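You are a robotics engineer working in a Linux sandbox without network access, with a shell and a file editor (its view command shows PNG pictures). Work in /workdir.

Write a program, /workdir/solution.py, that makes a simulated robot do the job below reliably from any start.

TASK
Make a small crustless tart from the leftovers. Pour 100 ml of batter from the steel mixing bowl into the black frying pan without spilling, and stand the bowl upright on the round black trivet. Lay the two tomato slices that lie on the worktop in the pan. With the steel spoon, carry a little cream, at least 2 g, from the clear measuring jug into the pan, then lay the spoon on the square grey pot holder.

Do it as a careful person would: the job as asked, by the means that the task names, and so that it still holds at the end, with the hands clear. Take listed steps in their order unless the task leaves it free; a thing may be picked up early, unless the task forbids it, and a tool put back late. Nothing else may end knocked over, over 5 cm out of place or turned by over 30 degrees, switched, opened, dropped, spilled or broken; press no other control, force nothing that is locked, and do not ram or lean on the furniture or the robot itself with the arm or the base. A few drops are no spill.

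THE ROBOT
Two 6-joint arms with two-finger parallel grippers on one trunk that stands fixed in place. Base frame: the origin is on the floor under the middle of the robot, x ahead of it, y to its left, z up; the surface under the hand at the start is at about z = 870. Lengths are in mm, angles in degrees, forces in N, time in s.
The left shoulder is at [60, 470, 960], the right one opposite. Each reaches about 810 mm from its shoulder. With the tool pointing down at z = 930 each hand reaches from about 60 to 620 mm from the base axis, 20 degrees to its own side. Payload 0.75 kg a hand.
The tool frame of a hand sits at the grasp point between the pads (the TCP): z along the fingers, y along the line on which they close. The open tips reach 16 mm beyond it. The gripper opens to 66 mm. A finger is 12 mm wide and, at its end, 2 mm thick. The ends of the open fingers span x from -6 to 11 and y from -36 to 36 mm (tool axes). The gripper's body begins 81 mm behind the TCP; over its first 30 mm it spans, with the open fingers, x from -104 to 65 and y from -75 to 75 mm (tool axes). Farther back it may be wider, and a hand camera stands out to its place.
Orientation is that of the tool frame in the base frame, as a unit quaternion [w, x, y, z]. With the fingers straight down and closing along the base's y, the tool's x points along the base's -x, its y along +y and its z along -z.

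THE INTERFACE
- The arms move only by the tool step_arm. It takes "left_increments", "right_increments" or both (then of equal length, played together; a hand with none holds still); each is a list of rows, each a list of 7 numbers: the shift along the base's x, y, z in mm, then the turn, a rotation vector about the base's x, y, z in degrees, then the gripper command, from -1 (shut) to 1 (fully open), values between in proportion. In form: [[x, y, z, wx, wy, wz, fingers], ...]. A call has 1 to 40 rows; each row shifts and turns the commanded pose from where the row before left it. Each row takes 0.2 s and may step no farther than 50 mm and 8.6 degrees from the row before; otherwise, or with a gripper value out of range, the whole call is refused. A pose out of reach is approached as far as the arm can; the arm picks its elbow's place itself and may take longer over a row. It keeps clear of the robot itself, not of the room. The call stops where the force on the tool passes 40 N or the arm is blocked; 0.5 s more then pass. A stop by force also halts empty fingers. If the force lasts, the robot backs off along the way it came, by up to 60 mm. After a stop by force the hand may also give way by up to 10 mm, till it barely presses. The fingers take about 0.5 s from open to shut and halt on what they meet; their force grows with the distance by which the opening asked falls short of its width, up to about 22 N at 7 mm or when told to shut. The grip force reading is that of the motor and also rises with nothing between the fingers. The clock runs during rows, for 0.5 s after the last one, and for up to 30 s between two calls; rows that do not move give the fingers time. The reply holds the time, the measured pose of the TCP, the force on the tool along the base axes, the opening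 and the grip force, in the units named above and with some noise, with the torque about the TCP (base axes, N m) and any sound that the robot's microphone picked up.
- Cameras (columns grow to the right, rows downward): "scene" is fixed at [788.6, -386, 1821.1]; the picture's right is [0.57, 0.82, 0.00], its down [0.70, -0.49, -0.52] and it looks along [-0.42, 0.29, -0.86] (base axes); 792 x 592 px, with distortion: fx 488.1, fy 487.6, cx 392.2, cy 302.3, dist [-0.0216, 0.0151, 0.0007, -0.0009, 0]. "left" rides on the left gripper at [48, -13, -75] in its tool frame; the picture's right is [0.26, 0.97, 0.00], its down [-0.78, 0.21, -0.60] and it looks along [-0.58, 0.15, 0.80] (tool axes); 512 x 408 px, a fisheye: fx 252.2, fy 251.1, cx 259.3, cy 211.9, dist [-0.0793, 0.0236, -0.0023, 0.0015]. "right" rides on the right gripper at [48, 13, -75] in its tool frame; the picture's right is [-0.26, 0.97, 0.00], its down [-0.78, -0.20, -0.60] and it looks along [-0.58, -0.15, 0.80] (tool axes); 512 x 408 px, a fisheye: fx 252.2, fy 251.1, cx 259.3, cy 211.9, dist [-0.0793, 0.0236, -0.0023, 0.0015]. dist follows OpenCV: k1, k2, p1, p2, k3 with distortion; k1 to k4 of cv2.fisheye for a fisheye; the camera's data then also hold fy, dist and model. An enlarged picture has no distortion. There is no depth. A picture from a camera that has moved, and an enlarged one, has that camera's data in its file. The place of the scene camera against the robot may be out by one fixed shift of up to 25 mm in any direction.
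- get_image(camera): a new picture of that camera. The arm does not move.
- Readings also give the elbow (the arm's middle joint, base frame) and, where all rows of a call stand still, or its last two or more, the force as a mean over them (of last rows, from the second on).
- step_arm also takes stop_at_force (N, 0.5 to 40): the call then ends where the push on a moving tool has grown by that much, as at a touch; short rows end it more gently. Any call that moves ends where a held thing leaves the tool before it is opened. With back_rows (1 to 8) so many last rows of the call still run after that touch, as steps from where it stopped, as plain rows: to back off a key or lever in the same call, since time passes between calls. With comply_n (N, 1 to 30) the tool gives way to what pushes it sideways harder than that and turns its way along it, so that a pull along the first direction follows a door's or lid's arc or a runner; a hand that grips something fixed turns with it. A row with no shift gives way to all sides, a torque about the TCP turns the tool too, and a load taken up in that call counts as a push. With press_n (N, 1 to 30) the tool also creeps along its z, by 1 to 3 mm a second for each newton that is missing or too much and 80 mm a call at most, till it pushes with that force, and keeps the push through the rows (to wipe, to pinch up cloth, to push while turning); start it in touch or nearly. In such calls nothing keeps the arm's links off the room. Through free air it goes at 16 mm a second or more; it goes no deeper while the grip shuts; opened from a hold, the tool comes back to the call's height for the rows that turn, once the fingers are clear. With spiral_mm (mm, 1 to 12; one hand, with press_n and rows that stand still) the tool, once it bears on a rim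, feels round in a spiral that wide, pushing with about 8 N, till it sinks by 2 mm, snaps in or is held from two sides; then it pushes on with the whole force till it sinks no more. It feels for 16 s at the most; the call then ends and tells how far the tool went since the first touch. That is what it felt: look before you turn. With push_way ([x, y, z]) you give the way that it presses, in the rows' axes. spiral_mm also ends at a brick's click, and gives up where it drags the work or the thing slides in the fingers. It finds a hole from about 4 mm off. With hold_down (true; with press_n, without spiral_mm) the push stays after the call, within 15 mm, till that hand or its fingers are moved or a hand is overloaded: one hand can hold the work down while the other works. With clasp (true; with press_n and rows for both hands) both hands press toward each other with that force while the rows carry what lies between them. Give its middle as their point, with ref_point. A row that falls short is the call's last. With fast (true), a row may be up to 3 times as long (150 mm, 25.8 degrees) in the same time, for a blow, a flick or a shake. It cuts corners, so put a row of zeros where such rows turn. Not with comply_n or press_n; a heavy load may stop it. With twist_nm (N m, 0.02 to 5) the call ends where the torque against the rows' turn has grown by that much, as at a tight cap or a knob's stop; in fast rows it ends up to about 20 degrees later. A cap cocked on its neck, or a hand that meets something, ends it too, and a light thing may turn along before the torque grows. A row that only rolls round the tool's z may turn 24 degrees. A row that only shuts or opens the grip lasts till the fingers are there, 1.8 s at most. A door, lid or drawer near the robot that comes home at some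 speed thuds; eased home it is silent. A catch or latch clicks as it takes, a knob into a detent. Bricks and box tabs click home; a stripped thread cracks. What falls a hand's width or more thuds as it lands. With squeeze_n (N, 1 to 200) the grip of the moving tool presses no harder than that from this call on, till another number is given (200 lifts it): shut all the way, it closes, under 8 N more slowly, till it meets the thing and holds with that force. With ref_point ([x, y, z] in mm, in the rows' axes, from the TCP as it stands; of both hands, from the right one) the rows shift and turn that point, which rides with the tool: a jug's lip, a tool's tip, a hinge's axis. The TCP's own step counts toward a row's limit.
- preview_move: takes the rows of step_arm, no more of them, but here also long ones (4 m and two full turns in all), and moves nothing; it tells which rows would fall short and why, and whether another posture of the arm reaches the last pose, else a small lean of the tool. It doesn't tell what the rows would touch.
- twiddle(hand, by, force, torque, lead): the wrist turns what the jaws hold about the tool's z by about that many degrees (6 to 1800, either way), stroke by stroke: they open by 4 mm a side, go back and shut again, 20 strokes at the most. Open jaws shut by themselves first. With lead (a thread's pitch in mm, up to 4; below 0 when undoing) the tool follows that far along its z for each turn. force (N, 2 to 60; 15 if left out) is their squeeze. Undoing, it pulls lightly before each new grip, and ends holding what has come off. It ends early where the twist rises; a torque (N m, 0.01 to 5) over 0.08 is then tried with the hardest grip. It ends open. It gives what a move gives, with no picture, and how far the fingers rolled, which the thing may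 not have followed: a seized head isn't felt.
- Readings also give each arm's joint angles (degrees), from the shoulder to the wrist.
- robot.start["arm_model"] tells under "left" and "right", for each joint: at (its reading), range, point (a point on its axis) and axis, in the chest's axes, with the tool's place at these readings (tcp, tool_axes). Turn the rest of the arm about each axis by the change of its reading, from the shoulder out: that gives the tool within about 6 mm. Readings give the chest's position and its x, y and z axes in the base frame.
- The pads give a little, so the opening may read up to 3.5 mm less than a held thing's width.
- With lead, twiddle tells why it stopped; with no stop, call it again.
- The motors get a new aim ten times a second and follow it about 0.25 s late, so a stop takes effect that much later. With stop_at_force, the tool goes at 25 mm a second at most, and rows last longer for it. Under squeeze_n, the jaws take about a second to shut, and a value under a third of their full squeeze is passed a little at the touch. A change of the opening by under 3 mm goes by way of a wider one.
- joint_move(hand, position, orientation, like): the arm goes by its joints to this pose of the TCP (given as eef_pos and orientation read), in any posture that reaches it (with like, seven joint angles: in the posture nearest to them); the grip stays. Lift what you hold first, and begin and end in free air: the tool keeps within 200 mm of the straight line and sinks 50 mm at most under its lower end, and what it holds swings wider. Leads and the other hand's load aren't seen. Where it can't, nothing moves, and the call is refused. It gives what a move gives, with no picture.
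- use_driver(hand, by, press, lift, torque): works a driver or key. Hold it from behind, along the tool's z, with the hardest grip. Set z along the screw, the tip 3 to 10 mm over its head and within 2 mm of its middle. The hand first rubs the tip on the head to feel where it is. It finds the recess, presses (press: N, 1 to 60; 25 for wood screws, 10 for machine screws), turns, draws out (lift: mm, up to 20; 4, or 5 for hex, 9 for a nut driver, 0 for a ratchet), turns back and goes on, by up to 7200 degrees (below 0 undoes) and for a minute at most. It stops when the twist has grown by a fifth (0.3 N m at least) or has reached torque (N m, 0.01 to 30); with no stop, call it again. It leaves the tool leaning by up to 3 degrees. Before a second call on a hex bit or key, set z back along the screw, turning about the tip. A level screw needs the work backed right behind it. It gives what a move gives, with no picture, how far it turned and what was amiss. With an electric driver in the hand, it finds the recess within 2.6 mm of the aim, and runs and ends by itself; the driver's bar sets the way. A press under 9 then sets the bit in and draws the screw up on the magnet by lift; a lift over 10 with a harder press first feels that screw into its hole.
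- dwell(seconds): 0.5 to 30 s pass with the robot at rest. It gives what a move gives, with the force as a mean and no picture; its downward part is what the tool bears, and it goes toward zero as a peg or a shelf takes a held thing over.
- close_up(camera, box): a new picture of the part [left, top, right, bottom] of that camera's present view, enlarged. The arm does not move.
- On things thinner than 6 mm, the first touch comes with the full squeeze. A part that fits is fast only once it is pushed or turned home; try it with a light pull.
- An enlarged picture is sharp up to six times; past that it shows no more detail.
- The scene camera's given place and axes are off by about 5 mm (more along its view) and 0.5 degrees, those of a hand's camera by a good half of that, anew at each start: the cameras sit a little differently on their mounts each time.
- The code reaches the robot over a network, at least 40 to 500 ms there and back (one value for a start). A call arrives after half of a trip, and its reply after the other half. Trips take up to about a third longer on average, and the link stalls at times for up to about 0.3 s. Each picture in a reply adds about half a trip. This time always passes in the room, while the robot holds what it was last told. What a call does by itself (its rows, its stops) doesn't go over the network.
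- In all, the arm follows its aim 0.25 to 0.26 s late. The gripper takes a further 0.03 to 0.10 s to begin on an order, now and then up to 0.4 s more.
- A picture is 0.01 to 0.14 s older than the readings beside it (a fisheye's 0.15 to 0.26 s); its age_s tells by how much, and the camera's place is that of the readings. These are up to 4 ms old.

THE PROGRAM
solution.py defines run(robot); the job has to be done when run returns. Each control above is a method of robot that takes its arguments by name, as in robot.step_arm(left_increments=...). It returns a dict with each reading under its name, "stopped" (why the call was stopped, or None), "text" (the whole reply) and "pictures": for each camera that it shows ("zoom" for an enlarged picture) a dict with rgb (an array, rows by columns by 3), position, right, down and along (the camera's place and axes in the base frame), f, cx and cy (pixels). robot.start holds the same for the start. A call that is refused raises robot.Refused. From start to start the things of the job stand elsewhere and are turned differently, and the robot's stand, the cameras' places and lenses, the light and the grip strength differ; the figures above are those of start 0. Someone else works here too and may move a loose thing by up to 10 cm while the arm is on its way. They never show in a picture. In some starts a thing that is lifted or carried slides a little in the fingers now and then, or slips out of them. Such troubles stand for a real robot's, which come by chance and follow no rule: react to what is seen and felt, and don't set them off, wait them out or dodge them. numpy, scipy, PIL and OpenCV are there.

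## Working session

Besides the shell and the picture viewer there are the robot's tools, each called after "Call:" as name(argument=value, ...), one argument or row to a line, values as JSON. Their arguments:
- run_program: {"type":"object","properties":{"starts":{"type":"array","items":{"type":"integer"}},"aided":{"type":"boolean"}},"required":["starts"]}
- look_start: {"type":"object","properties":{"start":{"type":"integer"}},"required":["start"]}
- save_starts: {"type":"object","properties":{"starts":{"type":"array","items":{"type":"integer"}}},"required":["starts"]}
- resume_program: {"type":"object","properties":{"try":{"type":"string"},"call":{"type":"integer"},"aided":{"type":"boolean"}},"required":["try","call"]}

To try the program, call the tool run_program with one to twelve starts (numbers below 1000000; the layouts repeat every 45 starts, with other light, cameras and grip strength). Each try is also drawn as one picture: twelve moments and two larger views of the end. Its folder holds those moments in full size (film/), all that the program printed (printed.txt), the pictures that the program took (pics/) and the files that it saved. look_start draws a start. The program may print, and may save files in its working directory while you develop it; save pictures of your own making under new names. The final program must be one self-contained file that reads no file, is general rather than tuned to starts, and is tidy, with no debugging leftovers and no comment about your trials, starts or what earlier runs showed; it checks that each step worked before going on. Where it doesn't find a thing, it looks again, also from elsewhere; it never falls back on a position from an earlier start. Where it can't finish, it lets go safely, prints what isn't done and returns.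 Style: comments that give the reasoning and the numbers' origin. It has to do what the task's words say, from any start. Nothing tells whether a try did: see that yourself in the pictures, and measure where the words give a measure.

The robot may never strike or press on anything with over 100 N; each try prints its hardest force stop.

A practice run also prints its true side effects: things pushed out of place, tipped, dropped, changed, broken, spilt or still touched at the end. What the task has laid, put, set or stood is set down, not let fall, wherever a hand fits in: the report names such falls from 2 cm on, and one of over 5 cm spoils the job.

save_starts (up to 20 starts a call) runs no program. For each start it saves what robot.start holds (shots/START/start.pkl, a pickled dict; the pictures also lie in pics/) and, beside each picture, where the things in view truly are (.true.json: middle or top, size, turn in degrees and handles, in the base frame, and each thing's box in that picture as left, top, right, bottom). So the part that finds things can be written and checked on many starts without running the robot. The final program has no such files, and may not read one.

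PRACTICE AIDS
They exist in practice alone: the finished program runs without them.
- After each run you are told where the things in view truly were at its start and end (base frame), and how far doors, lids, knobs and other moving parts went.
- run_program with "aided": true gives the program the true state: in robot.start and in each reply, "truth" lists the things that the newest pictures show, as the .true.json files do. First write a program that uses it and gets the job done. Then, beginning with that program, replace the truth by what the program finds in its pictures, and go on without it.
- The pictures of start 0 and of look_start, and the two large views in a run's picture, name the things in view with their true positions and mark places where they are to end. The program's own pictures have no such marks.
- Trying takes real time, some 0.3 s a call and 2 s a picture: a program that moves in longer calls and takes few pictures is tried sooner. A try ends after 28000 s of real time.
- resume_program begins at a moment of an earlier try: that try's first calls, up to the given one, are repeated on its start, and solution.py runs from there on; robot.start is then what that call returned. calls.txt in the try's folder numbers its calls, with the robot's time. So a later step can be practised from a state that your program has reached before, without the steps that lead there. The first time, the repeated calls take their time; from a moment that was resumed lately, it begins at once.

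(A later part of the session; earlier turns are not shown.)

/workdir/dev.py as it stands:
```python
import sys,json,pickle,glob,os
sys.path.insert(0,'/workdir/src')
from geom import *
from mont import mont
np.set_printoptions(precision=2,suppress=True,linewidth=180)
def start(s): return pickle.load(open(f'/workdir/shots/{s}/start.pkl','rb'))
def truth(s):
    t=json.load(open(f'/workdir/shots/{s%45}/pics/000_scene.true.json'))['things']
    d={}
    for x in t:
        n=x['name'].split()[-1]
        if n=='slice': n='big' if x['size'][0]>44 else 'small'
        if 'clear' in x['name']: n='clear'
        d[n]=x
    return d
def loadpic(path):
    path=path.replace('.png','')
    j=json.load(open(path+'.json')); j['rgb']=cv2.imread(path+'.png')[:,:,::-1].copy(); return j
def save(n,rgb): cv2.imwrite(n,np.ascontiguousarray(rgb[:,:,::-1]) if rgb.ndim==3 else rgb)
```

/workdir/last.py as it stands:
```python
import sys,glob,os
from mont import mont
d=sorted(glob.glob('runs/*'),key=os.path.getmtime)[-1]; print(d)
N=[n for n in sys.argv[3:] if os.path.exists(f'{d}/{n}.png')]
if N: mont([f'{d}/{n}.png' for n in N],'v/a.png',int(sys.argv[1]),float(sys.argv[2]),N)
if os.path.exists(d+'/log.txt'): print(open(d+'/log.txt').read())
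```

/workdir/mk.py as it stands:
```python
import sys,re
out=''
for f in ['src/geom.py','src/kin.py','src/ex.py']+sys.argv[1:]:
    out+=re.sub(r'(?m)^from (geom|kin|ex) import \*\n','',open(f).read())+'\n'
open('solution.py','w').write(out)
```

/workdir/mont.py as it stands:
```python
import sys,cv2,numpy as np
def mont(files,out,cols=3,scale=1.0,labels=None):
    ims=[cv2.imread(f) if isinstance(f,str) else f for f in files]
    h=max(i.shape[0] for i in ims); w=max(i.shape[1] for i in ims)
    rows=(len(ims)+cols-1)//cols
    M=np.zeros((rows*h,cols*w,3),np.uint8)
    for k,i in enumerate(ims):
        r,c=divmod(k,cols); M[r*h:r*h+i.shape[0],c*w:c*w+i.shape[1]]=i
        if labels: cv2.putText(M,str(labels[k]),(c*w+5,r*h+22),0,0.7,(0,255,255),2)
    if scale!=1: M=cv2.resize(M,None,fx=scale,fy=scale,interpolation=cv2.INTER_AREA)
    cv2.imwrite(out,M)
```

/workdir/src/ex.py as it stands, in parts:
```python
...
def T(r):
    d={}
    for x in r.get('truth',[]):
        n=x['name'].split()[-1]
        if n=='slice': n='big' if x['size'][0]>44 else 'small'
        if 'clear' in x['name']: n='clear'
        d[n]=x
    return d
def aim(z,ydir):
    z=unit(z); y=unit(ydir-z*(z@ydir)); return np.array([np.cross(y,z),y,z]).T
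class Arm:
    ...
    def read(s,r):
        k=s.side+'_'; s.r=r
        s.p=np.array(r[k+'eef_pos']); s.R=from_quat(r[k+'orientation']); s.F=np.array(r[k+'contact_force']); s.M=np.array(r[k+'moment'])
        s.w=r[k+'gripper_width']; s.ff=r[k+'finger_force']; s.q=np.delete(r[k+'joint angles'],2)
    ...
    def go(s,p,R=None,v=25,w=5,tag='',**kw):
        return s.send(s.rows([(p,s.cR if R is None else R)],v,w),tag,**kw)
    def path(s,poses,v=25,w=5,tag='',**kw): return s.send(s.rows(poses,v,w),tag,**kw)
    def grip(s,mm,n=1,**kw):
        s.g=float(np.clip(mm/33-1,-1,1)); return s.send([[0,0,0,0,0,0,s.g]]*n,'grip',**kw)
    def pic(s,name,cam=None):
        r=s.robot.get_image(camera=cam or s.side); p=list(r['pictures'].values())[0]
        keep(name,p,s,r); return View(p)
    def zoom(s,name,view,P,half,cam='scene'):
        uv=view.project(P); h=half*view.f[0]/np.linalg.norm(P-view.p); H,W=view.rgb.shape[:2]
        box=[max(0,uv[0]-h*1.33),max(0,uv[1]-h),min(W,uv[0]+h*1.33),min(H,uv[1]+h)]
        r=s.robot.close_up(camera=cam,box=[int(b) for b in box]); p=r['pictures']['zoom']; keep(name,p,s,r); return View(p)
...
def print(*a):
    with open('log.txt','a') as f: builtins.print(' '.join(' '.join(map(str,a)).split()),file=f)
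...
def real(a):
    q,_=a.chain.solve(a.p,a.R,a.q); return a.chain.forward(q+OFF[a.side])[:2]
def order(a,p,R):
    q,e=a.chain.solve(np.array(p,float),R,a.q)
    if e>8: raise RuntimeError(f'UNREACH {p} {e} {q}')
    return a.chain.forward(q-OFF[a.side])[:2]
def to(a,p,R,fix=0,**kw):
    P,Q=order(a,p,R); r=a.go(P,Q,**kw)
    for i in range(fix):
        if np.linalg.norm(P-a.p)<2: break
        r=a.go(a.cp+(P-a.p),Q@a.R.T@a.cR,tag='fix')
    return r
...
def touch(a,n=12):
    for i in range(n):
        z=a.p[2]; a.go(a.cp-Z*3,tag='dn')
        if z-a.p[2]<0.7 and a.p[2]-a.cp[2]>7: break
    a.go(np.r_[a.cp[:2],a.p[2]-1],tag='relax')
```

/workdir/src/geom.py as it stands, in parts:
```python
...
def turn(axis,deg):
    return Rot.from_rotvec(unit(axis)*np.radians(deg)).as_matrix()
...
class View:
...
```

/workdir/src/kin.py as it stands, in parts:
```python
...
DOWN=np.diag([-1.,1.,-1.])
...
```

View /workdir/start0/pics/000_scene.png

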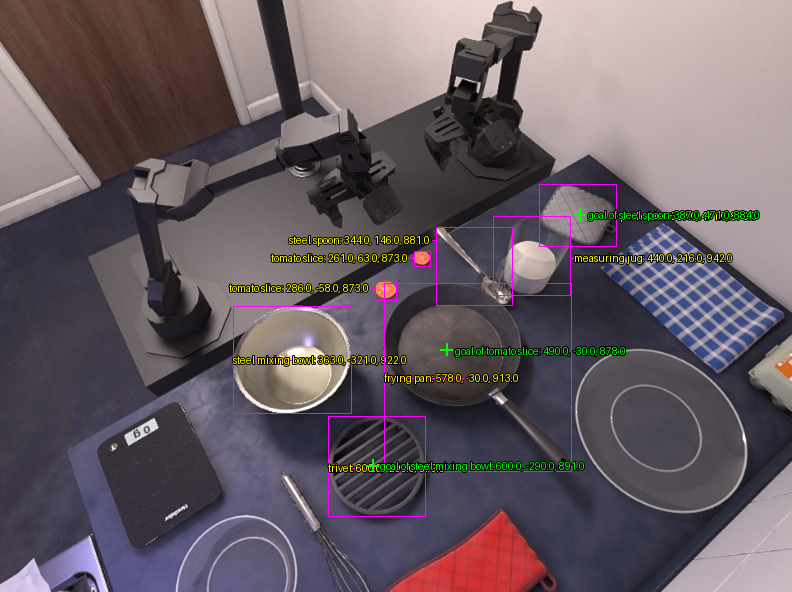

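View /workdir/runs/012_start30/rz1.png

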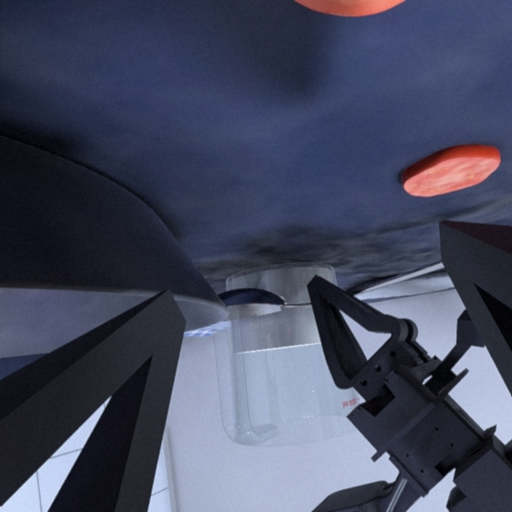

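```bash
cd /workdir && cat > exp/e8.py <<'EOF'
def show(a,k):
    t=T(a.r).get(k); print('>>',k,t and (t['centre'],t.get('handles'),t['yaw'],t['tilt'],t['foot_top_z'],[x for x in t.items() if x[0] not in('name','centre','handles','yaw','tilt','foot_top_z','size','box')]),'real',real(a)[0],'w',a.w)
G=turn(Y,-40)@DOWN
TIP=np.array([116.,0,-3])
def sp(tip,th):
    Q=turn(Y,th); return np.array(tip,float)-Q@TIP,Q@G
def run(robot):
    L,R=Arm(robot,'left'),Arm(robot,'right')
    t=T(robot.start); sc=View(robot.start['pictures']['scene'])
    z=G[:,2]; L.g=-0.1
    s=t['spoon']; tip=np.array([s['centre'][0]+25+4,s['centre'][1]+2,870.])
    to(L,tip-z*16+Z*100-X*50,G,v=35,w=8)
    to(L,tip-z*16+Z*45,G,v=8); to(L,tip-z*16+Z*20,G,v=5)
    e=order(L,tip-z*16,G)[0]-L.p; L.go(L.cp+[e[0],e[1],-18],v=4); touch(L)
    L.grip(0); show(L,'spoon')
    L.go(L.cp+Z*25,v=4); L.go(L.cp-X*110+Z*10,v=10); L.go(L.cp+Z*150,v=15); show(L,'spoon')
    J=np.array([440,231,0.])
    to(L,*sp(J+[40,0,1060],0),fix=1,v=15); show(L,'spoon')
    R.go([450,60,1130],aim(Y*0.9-0.5*Z,-X),v=35,w=8)
    v=R.pic('r0'); L.pic('l0')
    to(L,*sp(J+[40,0,1020],48),fix=2,v=10,w=4); show(L,'spoon')
    L.go(L.cp-Z*60,v=6); show(L,'spoon')
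    to(L,*sp(J+[40,0,910],50),fix=1,v=6); show(L,'spoon'); show(L,'jug')
    R.pic('r1'); L.pic('l1'); L.zoom('s1',sc,J+Z*950,100)
    off=L.cp-order(L,*sp(J+[40,0,910],50))[0]; off[2]=10
    P=[order(L,*sp(J+[42,0,h],np.degrees(np.arctan2(1024-h,100)))) for h in (920,930,940,960,980,1000,1024)]
    L.path([(p+off,Q) for p,Q in P],v=8,w=4); show(L,'spoon'); show(L,'jug')
    L.go(L.cp+Z*25,v=6); show(L,'spoon')
    v=R.pic('r2'); L.pic('l2'); L.zoom('s2',sc,J+Z*1040,70)
    to(L,*sp([480,380,1050],0),v=10);to(L,*sp([520,360,920],0),v=10); L.zoom('s3',sc,np.array([480,360,920.]),70)
    to(L,*sp([520,360,900],50),v=10,w=3); robot.dwell(seconds=4); L.zoom('s4',sc,np.array([500,360,900.]),70); L.pic('l4')
EOF
python mk.py exp/e8.py
```

```text
(no output)
```

Call:
run_program(
  starts=[30],
  aided=true,
)

```text
start 30: the program ran to its end; ended at 63 s after 36 calls; force stops 0; side effects: cream jug tipped; spilled 418 ml or g; spilled 77 ml, which were soaked up; cream jug was pushed out of place; spoon is still touched; something was spilt; picture: runs/013_start30/film.png
truly, at the start (base frame, mm): steel mixing bowl middle [338.0, -319.0, 922.0], turned 76.0 degrees; frying pan middle [578.0, -30.0, 913.0], turned 0.0 degrees; trivet middle [600.0, -290.0, 879.0], turned -90.0 degrees; tomato slice middle [269.0, -51.0, 873.0], turned -28.0 degrees; tomato slice middle [273.0, 80.0, 873.0], turned 45.0 degrees; steel spoon middle [344.0, 146.0, 881.0], turned -1.0 degrees; measuring jug middle [440.0, 216.0, 942.0], turned -90.0 degrees; pot holder middle [370.0, 448.0, 876.0], turned -41.0 degrees
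truly, at the end (base frame, mm): steel mixing bowl middle [338.0, -319.0, 922.0], turned 76.0 degrees; frying pan middle [581.0, -43.0, 913.0], turned 0.0 degrees; trivet middle [600.0, -290.0, 879.0], turned -90.0 degrees; tomato slice middle [269.0, -51.0, 873.0], turned -28.0 degrees; steel spoon middle [435.0, 364.0, 1009.0], turned -2.0 degrees; measuring jug middle [453.0, 135.0, 927.0], turned -78.0 degrees; pot holder middle [370.0, 448.0, 876.0], turned -41.0 degrees; tea towel middle [685.0, 512.0, 873.0], its own corners [[518.0, 626.0, 871.0], [520.0, 621.0, 873.0], [527.0, 622.0, 874.0], [531.0, 622.0, 876.0]], 26% lying open
truly, parts that move: right base cupboard door turns from 0 (shut) to 108 (open) degrees: 0 at the start, 0 to 0 on the way, 0 at the end
```

```bash
cd /workdir && python last.py 4 0.9 r0 l0 r1 l1 s1 r2 l2 s2 s3 s4 l4 | grep -v ' dn '
```

```text
runs/013_start30
l t=1.9 p [310. 146.6 979.1] err [-2.1 2.4 -2.7] [0.9 0.6 0.2] F [ 5.6 -15. -0.1] w 30.1 0.0 q [ 69. 3. 112. -45. 58. 91.]
l t=4.6 p [358.6 146. 934.6] err [-3.1 2. 8.2] [-0.7 -0.5 -0.6] F [-0.2 -2. 5.6] w 30.1 0.0 q [ 62. 9. 113. -51. 47. 94.]
l t=6.5 p [359.8 146.8 909.7] err [-1.7 2.8 8.4] [-0.7 -0.7 -0.5] F [-0.2 -2.5 6.8] w 30.1 0.0 q [ 62. 12. 115. -55. 44. 99.]
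l t=8.2 p [361.3 144.3 891.4] err [-1.6 3.1 8.1] [-0.7 -0.7 -0.4] F [-1.1 -3.2 6.7] w 30.1 0.0 q [ 62. 15. 116. -57. 42. 103.]
l relax t=10.9 p [361.4 144. 888.6] err [-1.5 2.8 0.9] [ 0. -0.7 -1. ] F [ 2.3 0.7 -2.1] w 30.2 1.1 q [ 62. 15. 116. -58. 42. 103.]
l grip t=12.1 p [360.5 144.5 888.6] err [-2.4 3.3 0.9] [ 0.1 -0.5 -1.2] F [ 1.9 -5.5 1.3] w 5.3 33.2 q [ 62. 15. 115. -57. 42. 102.]
>> spoon ([344.0, 149.0, 881.0], [[307.0, 150.0, 880.0]], -2.0, 2, [869.0, 893.0], []) real [361.9 148.5 889.7] w 5.3
l t=14.2 p [358. 147.6 900.1] err [ -4.9 6.4 -12.6] [ 1.3 1. -1. ] F [ 0.3 0.3 -10.3] w 5.3 33.3 q [ 62. 13. 114. -52. 44. 96.]
l t=17.3 p [252.4 145.7 916.9] err [-0.5 4.5 -5.8] [ 1. -0. -0.4] F [ 5.8 -14.8 -8.8] w 5.3 32.8 q [ 79. 6. 121. -50. 56. 108.]
l t=20.0 p [ 252.2 139.8 1063.4] err [-0.7 -1.4 -9.3] [ 1.5 -0.1 -0.8] F [ 0.3 -1.1 -10. ] w 5.1 32.7 q [ 79. -4. 103. -41. 76. 86.]
>> spoon ([235.0, 144.0, 1064.0], [[199.0, 145.0, 1077.0]], -1.0, 21, [1005.0, 1124.0], []) real [ 252.5 143.4 1063.5] w 5.1
l t=22.7 p [ 363.7 226.7 1058.9] err [-1. -0.9 -4.2] [ 0.5 0.6 -0.5] F [ 7.8 -12.9 2.9] w 5.1 33.2 q [ 54. -10. 111. -37. 59. 67.]
l fix t=23.8 p [ 364.4 228. 1061.2] err [-1.2 -0.4 -6.1] [ 0.9 0.8 -0.8] F [ 6.2 -10.7 0.8] w 5.1 32.7 q [ 54. -11. 111. -37. 59. 67.]
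>> spoon ([346.0, 231.0, 1061.0], [[311.0, 232.0, 1074.0]], 0.0, 21, [1002.0, 1120.0], []) real [ 363.7 231.4 1061.1] w 5.1
r t=27.3 p [ 449.5 58.1 1128.9] err [-0.5 -1.9 -1.1] [-0.6 1. 0.3] F [-20.8 -17.9 -10.6] w 65.9 0.1 q [ 42. 40. 35. 46. 65. -52.]
l t=31.3 p [ 404.3 230.5 1108.5] err [-2.1 1.5 2.5] [-0.6 -0.4 0.4] F [-19.1 11. -13.4] w 5.3 33.5 q [ 33. 18. 56. 4. 111. 35.]
l fix t=32.2 p [ 407.4 228.4 1106.4] err [-1.1 0.9 2.8] [-0.9 -0. 0.4] F [-18.1 13.4 -15. ] w 5.1 33.8 q [ 33. 20. 54. 4. 112. 35.]
>> spoon ([396.0, 230.0, 1123.0], [[382.0, 230.0, 1158.0]], -1.0, 69, [993.0, 1252.0], []) real [ 405.6 230.4 1108.6] w 5.1
l t=34.9 p [ 409.5 228.8 1036.9] err [ 1. 1.3 -6.7] [0.4 1.4 0.7] F [18.2 -9.9 9.2] w 5.1 33.0 q [ 33. 19. 69. 4. 100. 34.]
>> spoon ([398.0, 230.0, 1054.0], [[385.0, 229.0, 1089.0]], 4.0, 70, [923.0, 1185.0], []) real [ 407.9 230.5 1039.2] w 5.1
l t=37.2 p [408.8 233.7 995.3] err [-0.4 4.2 -3.2] [0.5 0.5 0.8] F [11.8 -5.1 4.6] w 5.1 33.0 q [32. 19. 77. 5. 93. 33.]
l fix t=38.2 p [408.6 233.3 995.3] err [-1. 8. -6.4] [0.7 1. 1.1] F [-6.9 8.1 -7.7] w 5.1 32.6 q [32. 19. 77. 5. 93. 33.]
>> spoon ([398.0, 235.0, 1012.0], [[385.0, 234.0, 1047.0]], 2.0, 71, [881.0, 1143.0], []) real [407.1 234.8 997.6] w 5.1
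>> jug ([451.0, 134.0, 927.0], [[474.0, 59.0, 944.0]], -78.0, 86, [846.0, 1008.0], []) real [407.1 234.8 997.6] w 5.1
l t=43.1 p [ 366. 223.3 1033. ] err [-0.8 0.1 -3.9] [ 0.7 0.9 -0.5] F [ 9.1 -12.7 2.5] w 5.1 33.1 q [ 54. -8. 114. -38. 56. 70.]
>> spoon ([348.0, 227.0, 1034.0], [[312.0, 227.0, 1047.0]], 0.0, 22, [973.0, 1094.0], []) real [ 365.5 226.8 1033.1] w 5.1
>> jug ([453.0, 135.0, 927.0], [[476.0, 60.0, 943.0]], -78.0, 86, [847.0, 1007.0], []) real [ 365.5 226.8 1033.1] w 5.1
l t=44.8 p [ 364.9 224. 1052.2] err [-1.9 0.8 -9.7] [ 1.2 0.9 -0.8] F [ 1.7 -1.8 -10.2] w 5.1 32.5 q [ 54. -10. 111. -37. 59. 67.]
>> spoon ([347.0, 228.0, 1053.0], [[311.0, 228.0, 1066.0]], 0.0, 22, [992.0, 1114.0], []) real [ 364.3 227.4 1052.2] w 5.1
l t=49.7 p [ 365.3 378. 1055.3] err [-0.5 0.1 1.9] [-0.2 0.8 -0.5] F [11.1 -7.3 4.3] w 5.1 33.2 q [ 27. -30. 128. -22. 48. 36.]
l t=53.2 p [401.7 360.1 931.6] err [-2.6 3.9 9.2] [-0.6 -0.4 -0.3] F [ 0.3 -1.2 6.5] w 5.1 32.7 q [ 26. -12. 139. -48. 21. 67.]
l t=57.9 p [444.7 362.9 992.1] err [-4.9 3.8 3.5] [-1. -0.2 0.1] F [-19. 4.4 -7.3] w 5.1 33.1 q [14. 15. 84. 3. 90. 15.]
```

View /workdir/v/a.png

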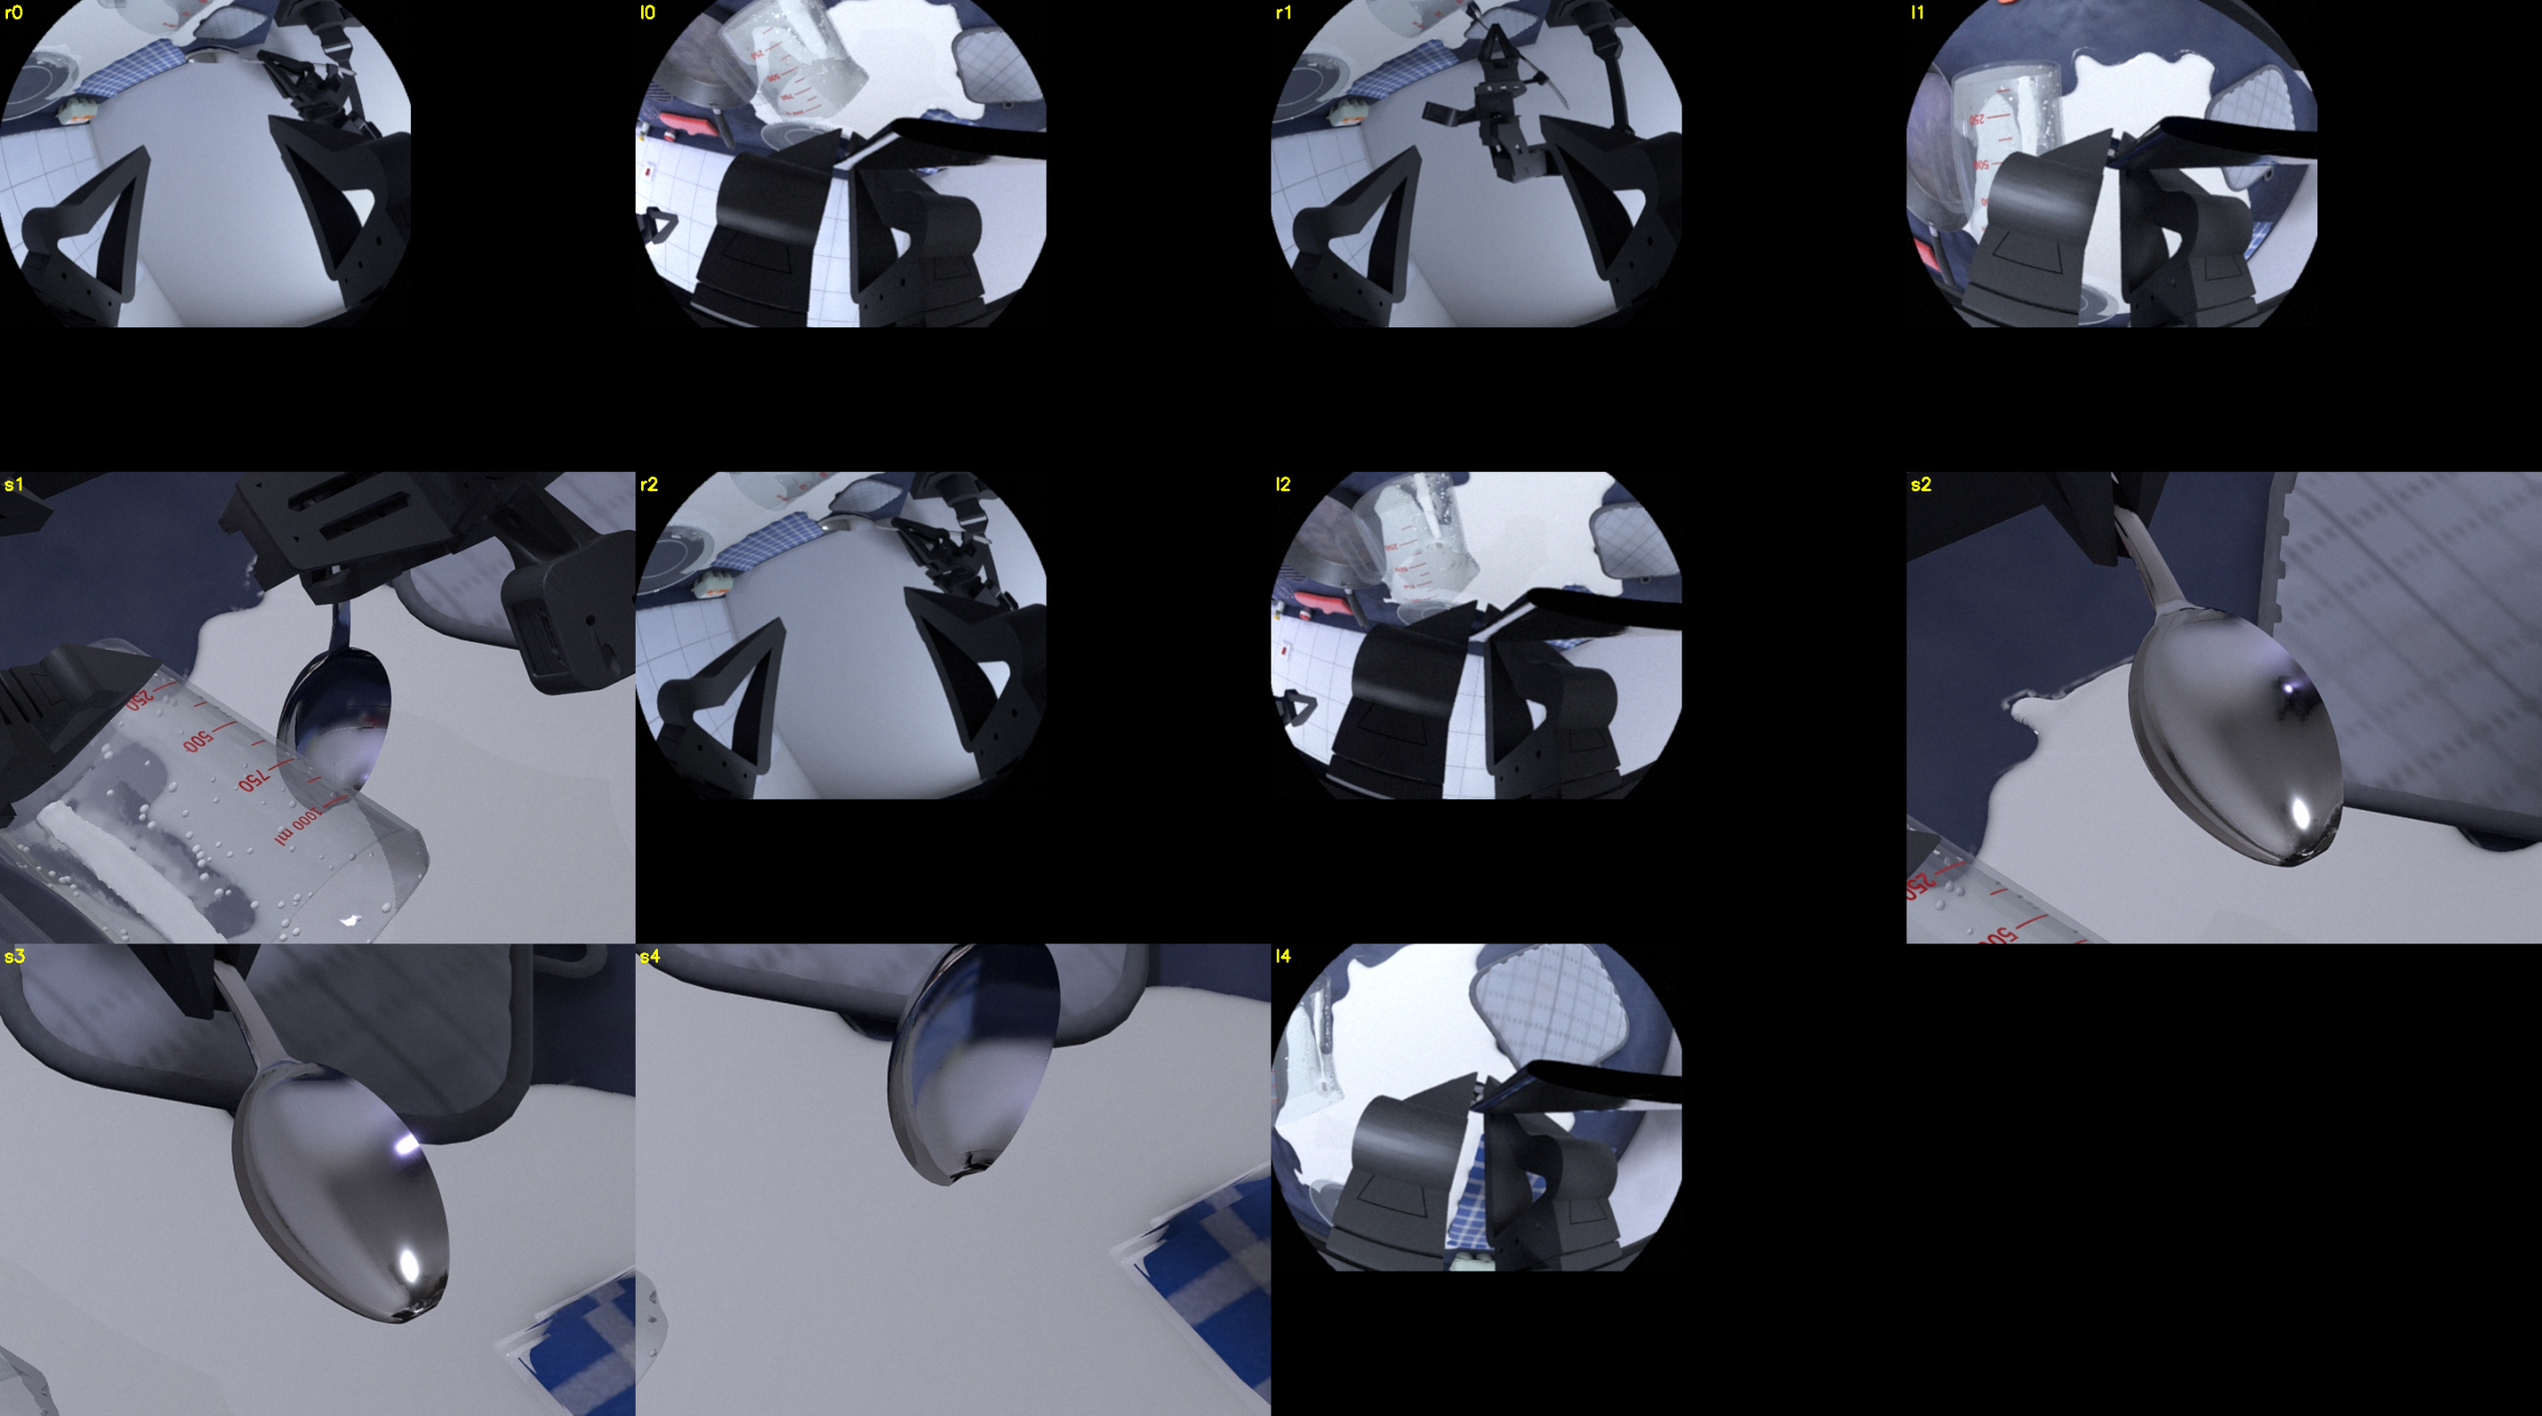

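View /workdir/runs/013_start30/film.png

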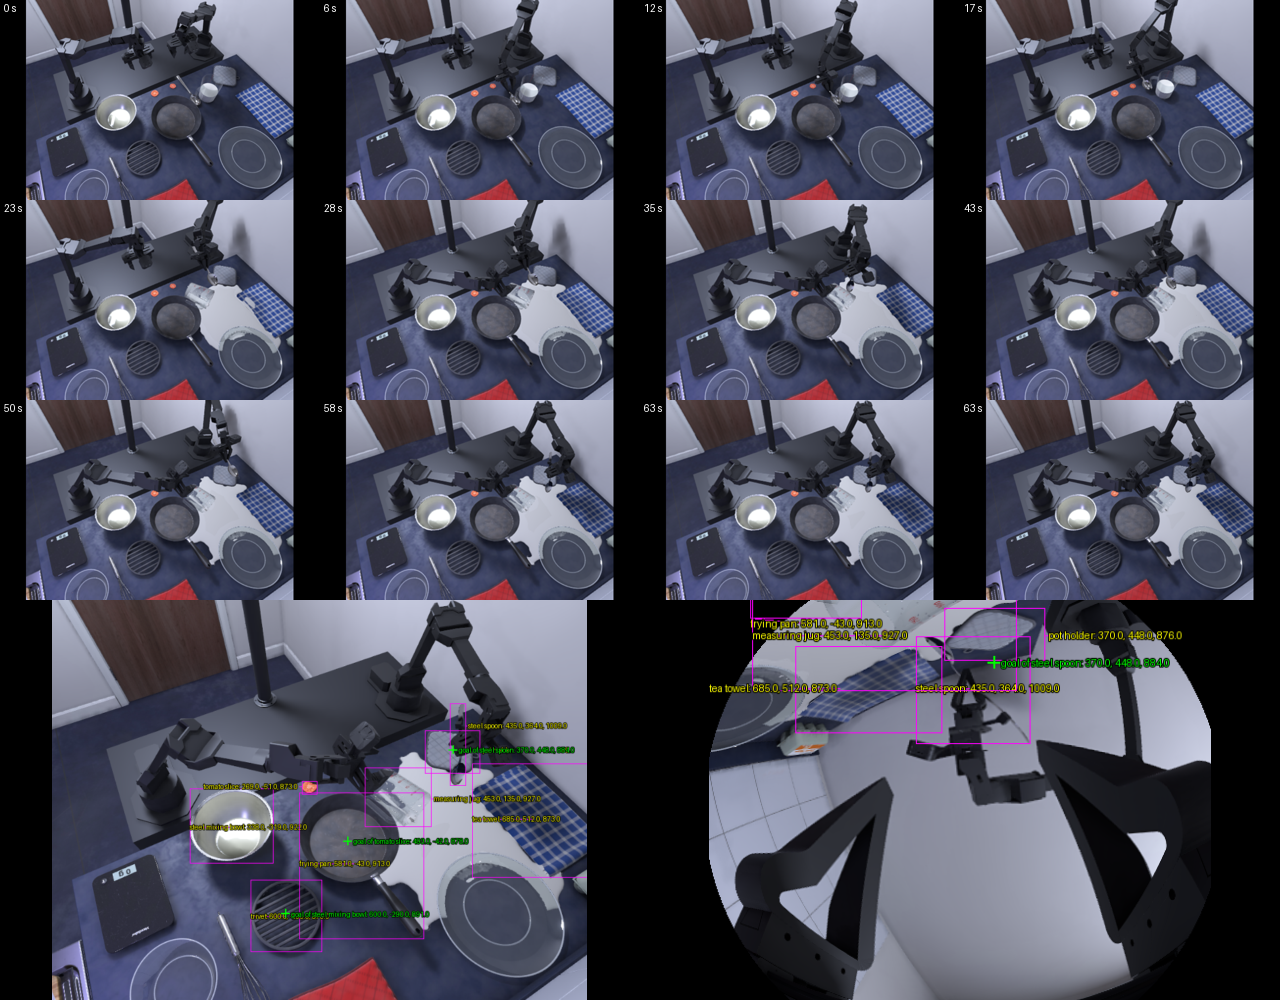

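```bash
cd /workdir && python - <<'EOF'
s=open('exp/e8.py').read()
s=s.replace("""    L.go(L.cp+Z*25,v=4); L.go(L.cp-X*110+Z*10,v=10); L.go(L.cp+Z*150,v=15); show(L,'spoon')
""","""    for d,v in ((Z*22,4),(-X*30,10),(-X*30,10),(-X*50,10),(Z*50,10),(Z*50,10),(Z*110,15),(0*Z,1)):
        L.go(L.cp+d,v=v); show(L,'spoon')
    robot.dwell(seconds=10); L.go(L.cp); show(L,'spoon')
    s=T(L.r)['spoon']; d=np.array(s['centre'])-s['handles'][0]; PITCH[0]=np.degrees(np.arctan2(-d[2],d[0])) if s['tilt']<8 else s['tilt']
""").replace("return np.array(tip,float)-Q@TIP,Q@G","return np.array(tip,float)-Q@TIP,Q@turn(Y,-PITCH[0])@G\nPITCH=[0]").replace("1060],0)","1080],0)")
s=s.replace("R.go([450,60,1130],aim(Y*0.9-0.5*Z,-X),v=35,w=8)","R.go([430,60,1060],aim(Y*0.6-0.8*Z,X),v=35,w=8)")
open('exp/e8.py','w').write(s)
EOF
python mk.py exp/e8.py; sed -i "s/^    h=max(i.shape\[0\] for i in ims); w=max/    h=min(i.shape[0] for i in ims); ims=[cv2.resize(i,(i.shape[1]*h\/\/i.shape[0],h),interpolation=cv2.INTER_AREA) for i in ims]; w=max/" mont.py
```

```text
(no output)
```

Call:
run_program(
  starts=[30],
  aided=true,
)

```text
start 30: the program ran to its end; ended at 80 s after 43 calls; force stops 0; side effects: cream jug tipped; spilled 413 ml or g; spilled 82 ml, which were soaked up; cream jug was pushed out of place; spoon is still touched; something was spilt; picture: runs/014_start30/film.png
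truly, at the start (base frame, mm): steel mixing bowl middle [338.0, -319.0, 922.0], turned 76.0 degrees; frying pan middle [578.0, -30.0, 913.0], turned 0.0 degrees; trivet middle [600.0, -290.0, 879.0], turned -90.0 degrees; tomato slice middle [269.0, -51.0, 873.0], turned -28.0 degrees; tomato slice middle [273.0, 80.0, 873.0], turned 45.0 degrees; steel spoon middle [344.0, 146.0, 881.0], turned -1.0 degrees; measuring jug middle [440.0, 216.0, 942.0], turned -90.0 degrees; pot holder middle [370.0, 448.0, 876.0], turned -41.0 degrees
truly, at the end (base frame, mm): steel mixing bowl middle [338.0, -319.0, 922.0], turned 76.0 degrees; frying pan middle [579.0, -44.0, 913.0], turned 2.0 degrees; trivet middle [600.0, -290.0, 879.0], turned -90.0 degrees; tomato slice middle [269.0, -51.0, 873.0], turned -28.0 degrees; steel spoon middle [432.0, 362.0, 1002.0], turned 0.0 degrees; measuring jug middle [444.0, 134.0, 927.0], turned -89.0 degrees; pot holder middle [370.0, 448.0, 876.0], turned -41.0 degrees; tea towel middle [685.0, 512.0, 873.0], its own corners [[518.0, 626.0, 871.0], [520.0, 621.0, 873.0], [527.0, 622.0, 874.0], [531.0, 622.0, 876.0]], 26% lying open; glass serving plate middle [850.0, 200.0, 881.0], turned -90.0 degrees
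truly, parts that move: right base cupboard door turns from 0 (shut) to 108 (open) degrees: 0 at the start, 0 to 0 on the way, 0 at the end
```

```bash
cd /workdir && python last.py 4 0.8 r0 l0 r1 l1 s1 r2 l2 s2 s3 s4 l4 | grep '>>\|^r'
```

```text
runs/014_start30
>> spoon ([344.0, 149.0, 881.0], [[307.0, 150.0, 880.0]], -2.0, 2, [869.0, 892.0], []) real [361.7 148.8 889.6] w 5.3
>> spoon ([341.0, 153.0, 890.0], [[304.0, 153.0, 890.0]], -1.0, 3, [875.0, 904.0], []) real [358.8 152. 898.3] w 5.3
>> spoon ([315.0, 150.0, 894.0], [[277.0, 151.0, 894.0]], -1.0, 2, [881.0, 907.0], []) real [332.2 150. 902.9] w 5.3
>> spoon ([287.0, 149.0, 897.0], [[249.0, 150.0, 896.0]], -1.0, 2, [884.0, 909.0], []) real [304.1 148.4 905.5] w 5.3
>> spoon ([236.0, 150.0, 897.0], [[199.0, 151.0, 897.0]], -1.0, 2, [884.0, 910.0], []) real [253.7 149.3 905.5] w 5.3
>> spoon ([233.0, 153.0, 950.0], [[198.0, 153.0, 962.0]], 1.0, 20, [892.0, 1008.0], []) real [251.2 152.9 949.5] w 5.3
>> spoon ([233.0, 150.0, 999.0], [[198.0, 150.0, 1012.0]], 0.0, 21, [941.0, 1058.0], []) real [251.9 150.1 998.8] w 5.3
>> spoon ([235.0, 145.0, 1112.0], [[199.0, 145.0, 1125.0]], -1.0, 20, [1054.0, 1170.0], []) real [ 252.1 144. 1111.7] w 5.3
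>> spoon ([235.0, 145.0, 1113.0], [[199.0, 145.0, 1126.0]], -1.0, 20, [1055.0, 1171.0], []) real [ 252.2 144.1 1112.6] w 5.3
>> spoon ([235.0, 145.0, 1117.0], [[199.0, 145.0, 1130.0]], -1.0, 20, [1060.0, 1175.0], []) real [ 252.3 144.1 1116.7] w 5.3
>> spoon ([348.0, 231.0, 1076.0], [[310.0, 231.0, 1075.0]], 0.0, 2, [1063.0, 1088.0], []) real [ 364.7 231.3 1082.4] w 5.3
r t=43.6 p [ 422. 51.4 1046. ] err [ -8. -8.6 -14. ] [-3.3 -1.1 3.2] F [9.7 9.8 3.3] w 65.9 0.0 q [ 48. 51. 17. 22. 86. 138.] [('right hand out of reach, approached as far as the arm can', 'row 12 (row 12: the arm is stretched; short by 12.0 mm and 4.0 degrees)')]
>> spoon ([391.0, 231.0, 1116.0], [[366.0, 231.0, 1144.0]], 0.0, 48, [1008.0, 1225.0], []) real [ 405.2 231.3 1107.4] w 5.3
>> spoon ([394.0, 230.0, 1055.0], [[369.0, 229.0, 1083.0]], 1.0, 49, [946.0, 1164.0], []) real [ 408.6 230.1 1045.9] w 5.3
>> spoon ([393.0, 233.0, 1009.0], [[368.0, 233.0, 1037.0]], 2.0, 49, [900.0, 1118.0], []) real [ 408.1 233.9 1000.5] w 5.3
>> jug ([444.0, 135.0, 927.0], [[453.0, 56.0, 943.0]], -89.0, 86, [847.0, 1007.0], []) real [ 408.1 233.9 1000.5] w 5.3
>> spoon ([349.0, 226.0, 1027.0], [[312.0, 226.0, 1026.0]], 0.0, 3, [1014.0, 1041.0], []) real [ 366.3 225.4 1034.3] w 5.1
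>> jug ([444.0, 134.0, 927.0], [[452.0, 55.0, 943.0]], -89.0, 86, [847.0, 1007.0], []) real [ 366.3 225.4 1034.3] w 5.1
>> spoon ([348.0, 227.0, 1045.0], [[310.0, 227.0, 1044.0]], -1.0, 4, [1031.0, 1059.0], []) real [ 364.9 226.3 1052. ] w 5.1
```

View /workdir/v/a.png

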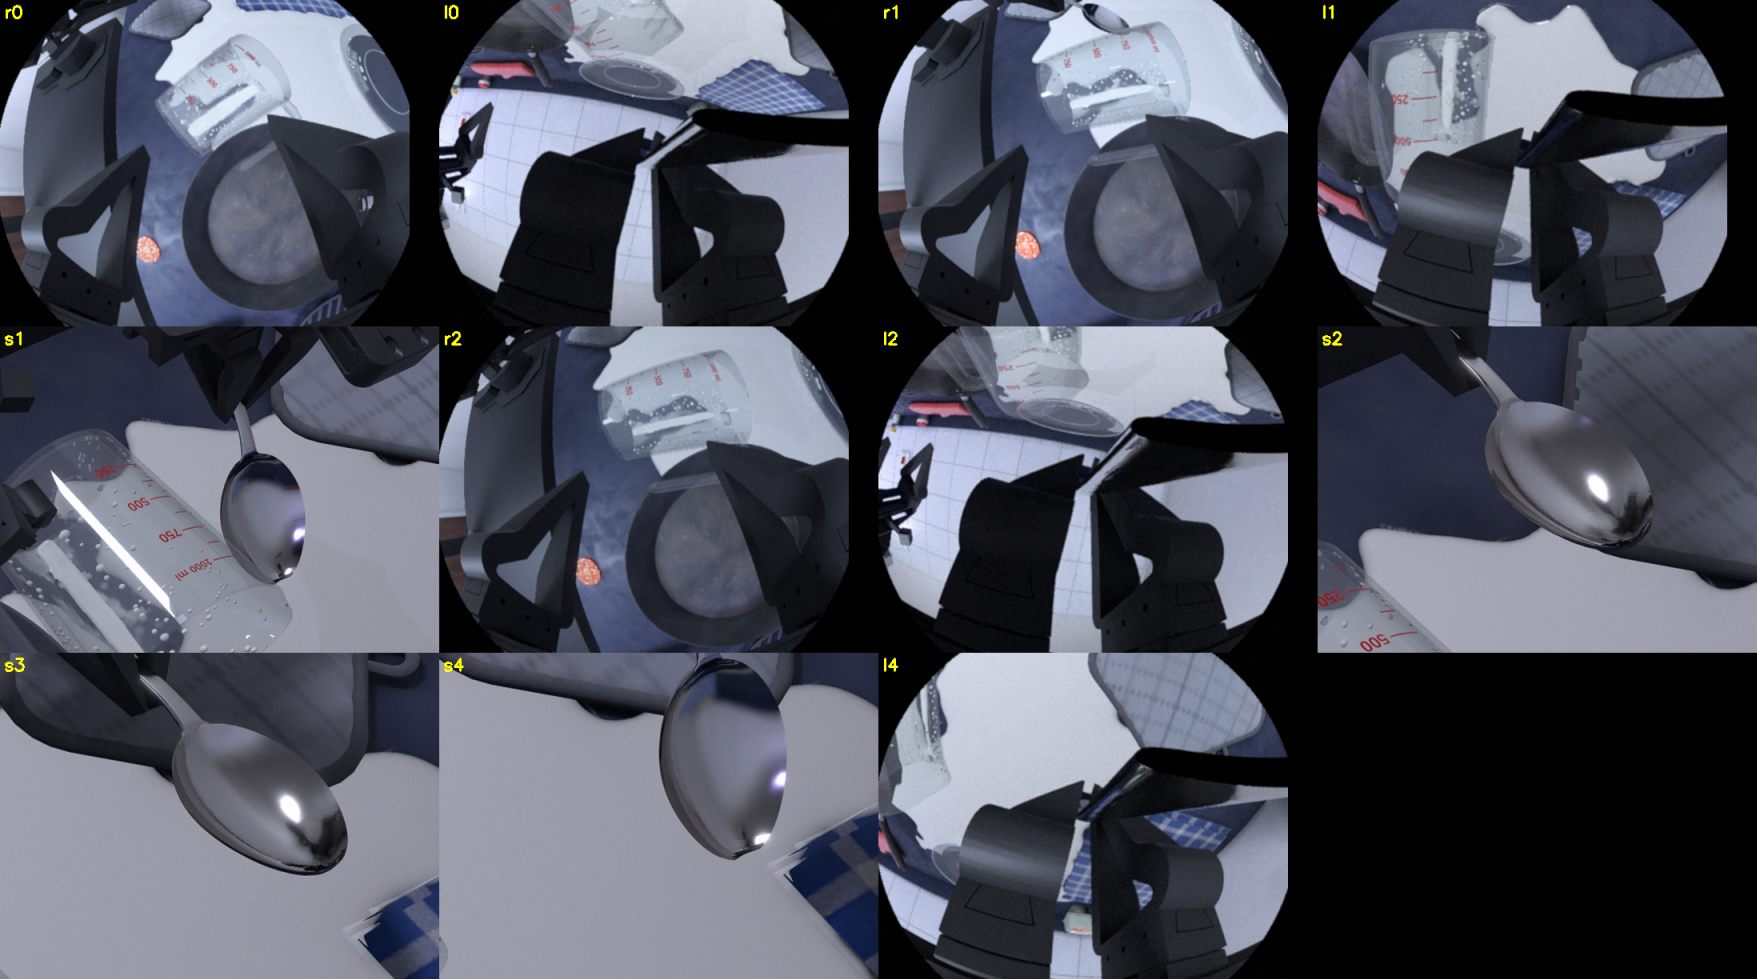

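```bash
cd /workdir && ls runs/014_start30/film; grep '^l' runs/014_start30/log.txt | cut -c1-170 | sed -n 9,26p; python -c "
from dev import *
F=sorted(glob.glob('runs/014_start30/film/*.png'))[1:7]
ims=[cv2.imread(f) for f in F]; print(ims[0].shape); h,w=ims[0].shape[:2]
mont([cv2.resize(i[:int(h*.65),int(w*.4):int(w*.9)],None,fx=1.6,fy=1.6) for i in ims],'v/a.png',3,1,[f[-12:] for f in F])"
```

```text
00_0s.png
01_6s.png
02_12s.png
03_18s.png
04_24s.png
05_36s.png
06_51s.png
07_60s.png
08_66s.png
09_74s.png
10_79s.png
11_80s.png
l t=14.0 p [357.6 148.1 897.3] err [ -5.3 6.9 -12.4] [ 1.4 1. -0.9] F [ 0.1 1.9 -9.9] w 5.3 33.1 q [ 62. 14. 115. -53. 44. 97.]
l t=15.3 p [330.9 146.1 901.9] err [-2. 4.9 -7.8] [ 0.8 0.5 -0.9] F [ 8.8 -14.3 -7.2] w 5.3 33.4 q [ 66. 11. 117. -53. 46. 101.]
l t=16.6 p [302.8 144.6 904.6] err [-0.1 3.4 -5.1] [ 0.8 0.2 -1. ] F [ 7.4 -14.6 -7.1] w 5.3 32.9 q [ 70. 10. 119. -53. 49. 104.]
l t=18.3 p [252.3 145.7 904.6] err [-0.6 4.5 -5.1] [ 0.9 0.1 -0.7] F [ 5.3 -13.8 -9.1] w 5.3 32.6 q [ 79. 8. 122. -51. 54. 111.]
l t=20.0 p [250.3 149.3 948.9] err [ -2.6 8.1 -10.8] [ 1.9 0.4 -0.2] F [ 2.4 0.5 -13.9] w 5.3 32.9 q [ 79. 2. 119. -46. 61. 102.]
l t=21.8 p [251.3 146.5 998.5] err [ -1.6 5.3 -11.2] [ 1.9 0.4 -0.2] F [ 1.9 -0.3 -13.6] w 5.3 32.9 q [ 79. -1. 113. -43. 68. 95.]
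l t=24.1 p [ 252. 140.5 1111.8] err [-0.9 -0.7 -7.9] [ 1.7 -0. -0.6] F [ 0.9 -1.4 -10. ] w 5.3 33.3 q [ 79. -5. 94. -40. 83. 80.]
l t=25.0 p [ 252.1 140.6 1112.7] err [-0.8 -0.6 -7. ] [ 1.5 -0. -0.7] F [ 1.6 -0.5 -9.7] w 5.3 33.1 q [ 79. -5. 94. -40. 83. 80.]
l t=36.6 p [ 252.2 140.6 1116.8] err [-0.7 -0.6 -2.9] [ 1. -0.1 -0.8] F [ 0.7 -3.6 -4. ] w 5.3 33.1 q [ 79. -5. 94. -40. 83. 80.]
l t=39.5 p [ 364. 226.1 1080.4] err [ 0.4 -0.4 -2.7] [ 0.5 0.6 -0.9] F [ 5.1 -13. 1.9] w 5.3 32.7 q [ 61. -14. 120. -64. 56. 90.]
l fix t=40.5 p [ 364.3 226.8 1082.5] err [ 1.1 -0.2 -3.3] [ 0.5 0.6 -1.2] F [ 6.4 -7.1 -1.8] w 5.3 32.8 q [ 61. -14. 120. -65. 56. 91.]
l t=47.6 p [ 403.4 232.2 1110.1] err [-3.1 3.3 3. ] [-0.6 -0.3 -0.5] F [-12.7 9.8 -11.4] w 5.3 33.1 q [38. 5. 75. -8. 89. 38.]
l fix t=48.5 p [ 407. 229.2 1106.2] err [-2.5 3.6 2.2] [-0.8 0.3 -0.1] F [-13.2 11.8 -11.3] w 5.3 32.8 q [38. 7. 74. -8. 90. 39.]
l t=51.2 p [ 410.2 228.1 1044.7] err [0.7 2.5 0.7] [-0.3 0.5 -0.1] F [ 8.8 -7.2 7.1] w 5.3 33.0 q [38. 7. 85. -8. 79. 40.]
l t=53.5 p [ 409.3 235.1 1005.7] err [0.1 6.1 6.2] [-0.2 -0.5 0.8] F [ 3.2 -1.9 8.2] w 5.3 32.8 q [37. 7. 93. -7. 72. 40.]
l fix t=54.4 p [409.6 231.9 999.2] err [0.5 9. 5.9] [-0.3 -0.4 1.1] F [-8.5 11.2 -2.3] w 5.3 32.9 q [37. 8. 93. -7. 72. 40.]
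l t=59.6 p [ 365.5 220.8 1034. ] err [ 0.4 0.5 -2.6] [ 0.3 0.6 -0.6] F [ 8.9 -10.6 -0.9] w 5.1 33.1 q [ 61. -10. 126. -70. 52. 101.]
l t=61.3 p [ 364.3 221.8 1051.8] err [-0.8 1.5 -9.8] [ 1.3 0.6 -1. ] F [ 1.4 -0.9 -11.7] w 5.1 32.7 q [ 62. -11. 123. -68. 54. 96.]
(400, 640, 3)
```

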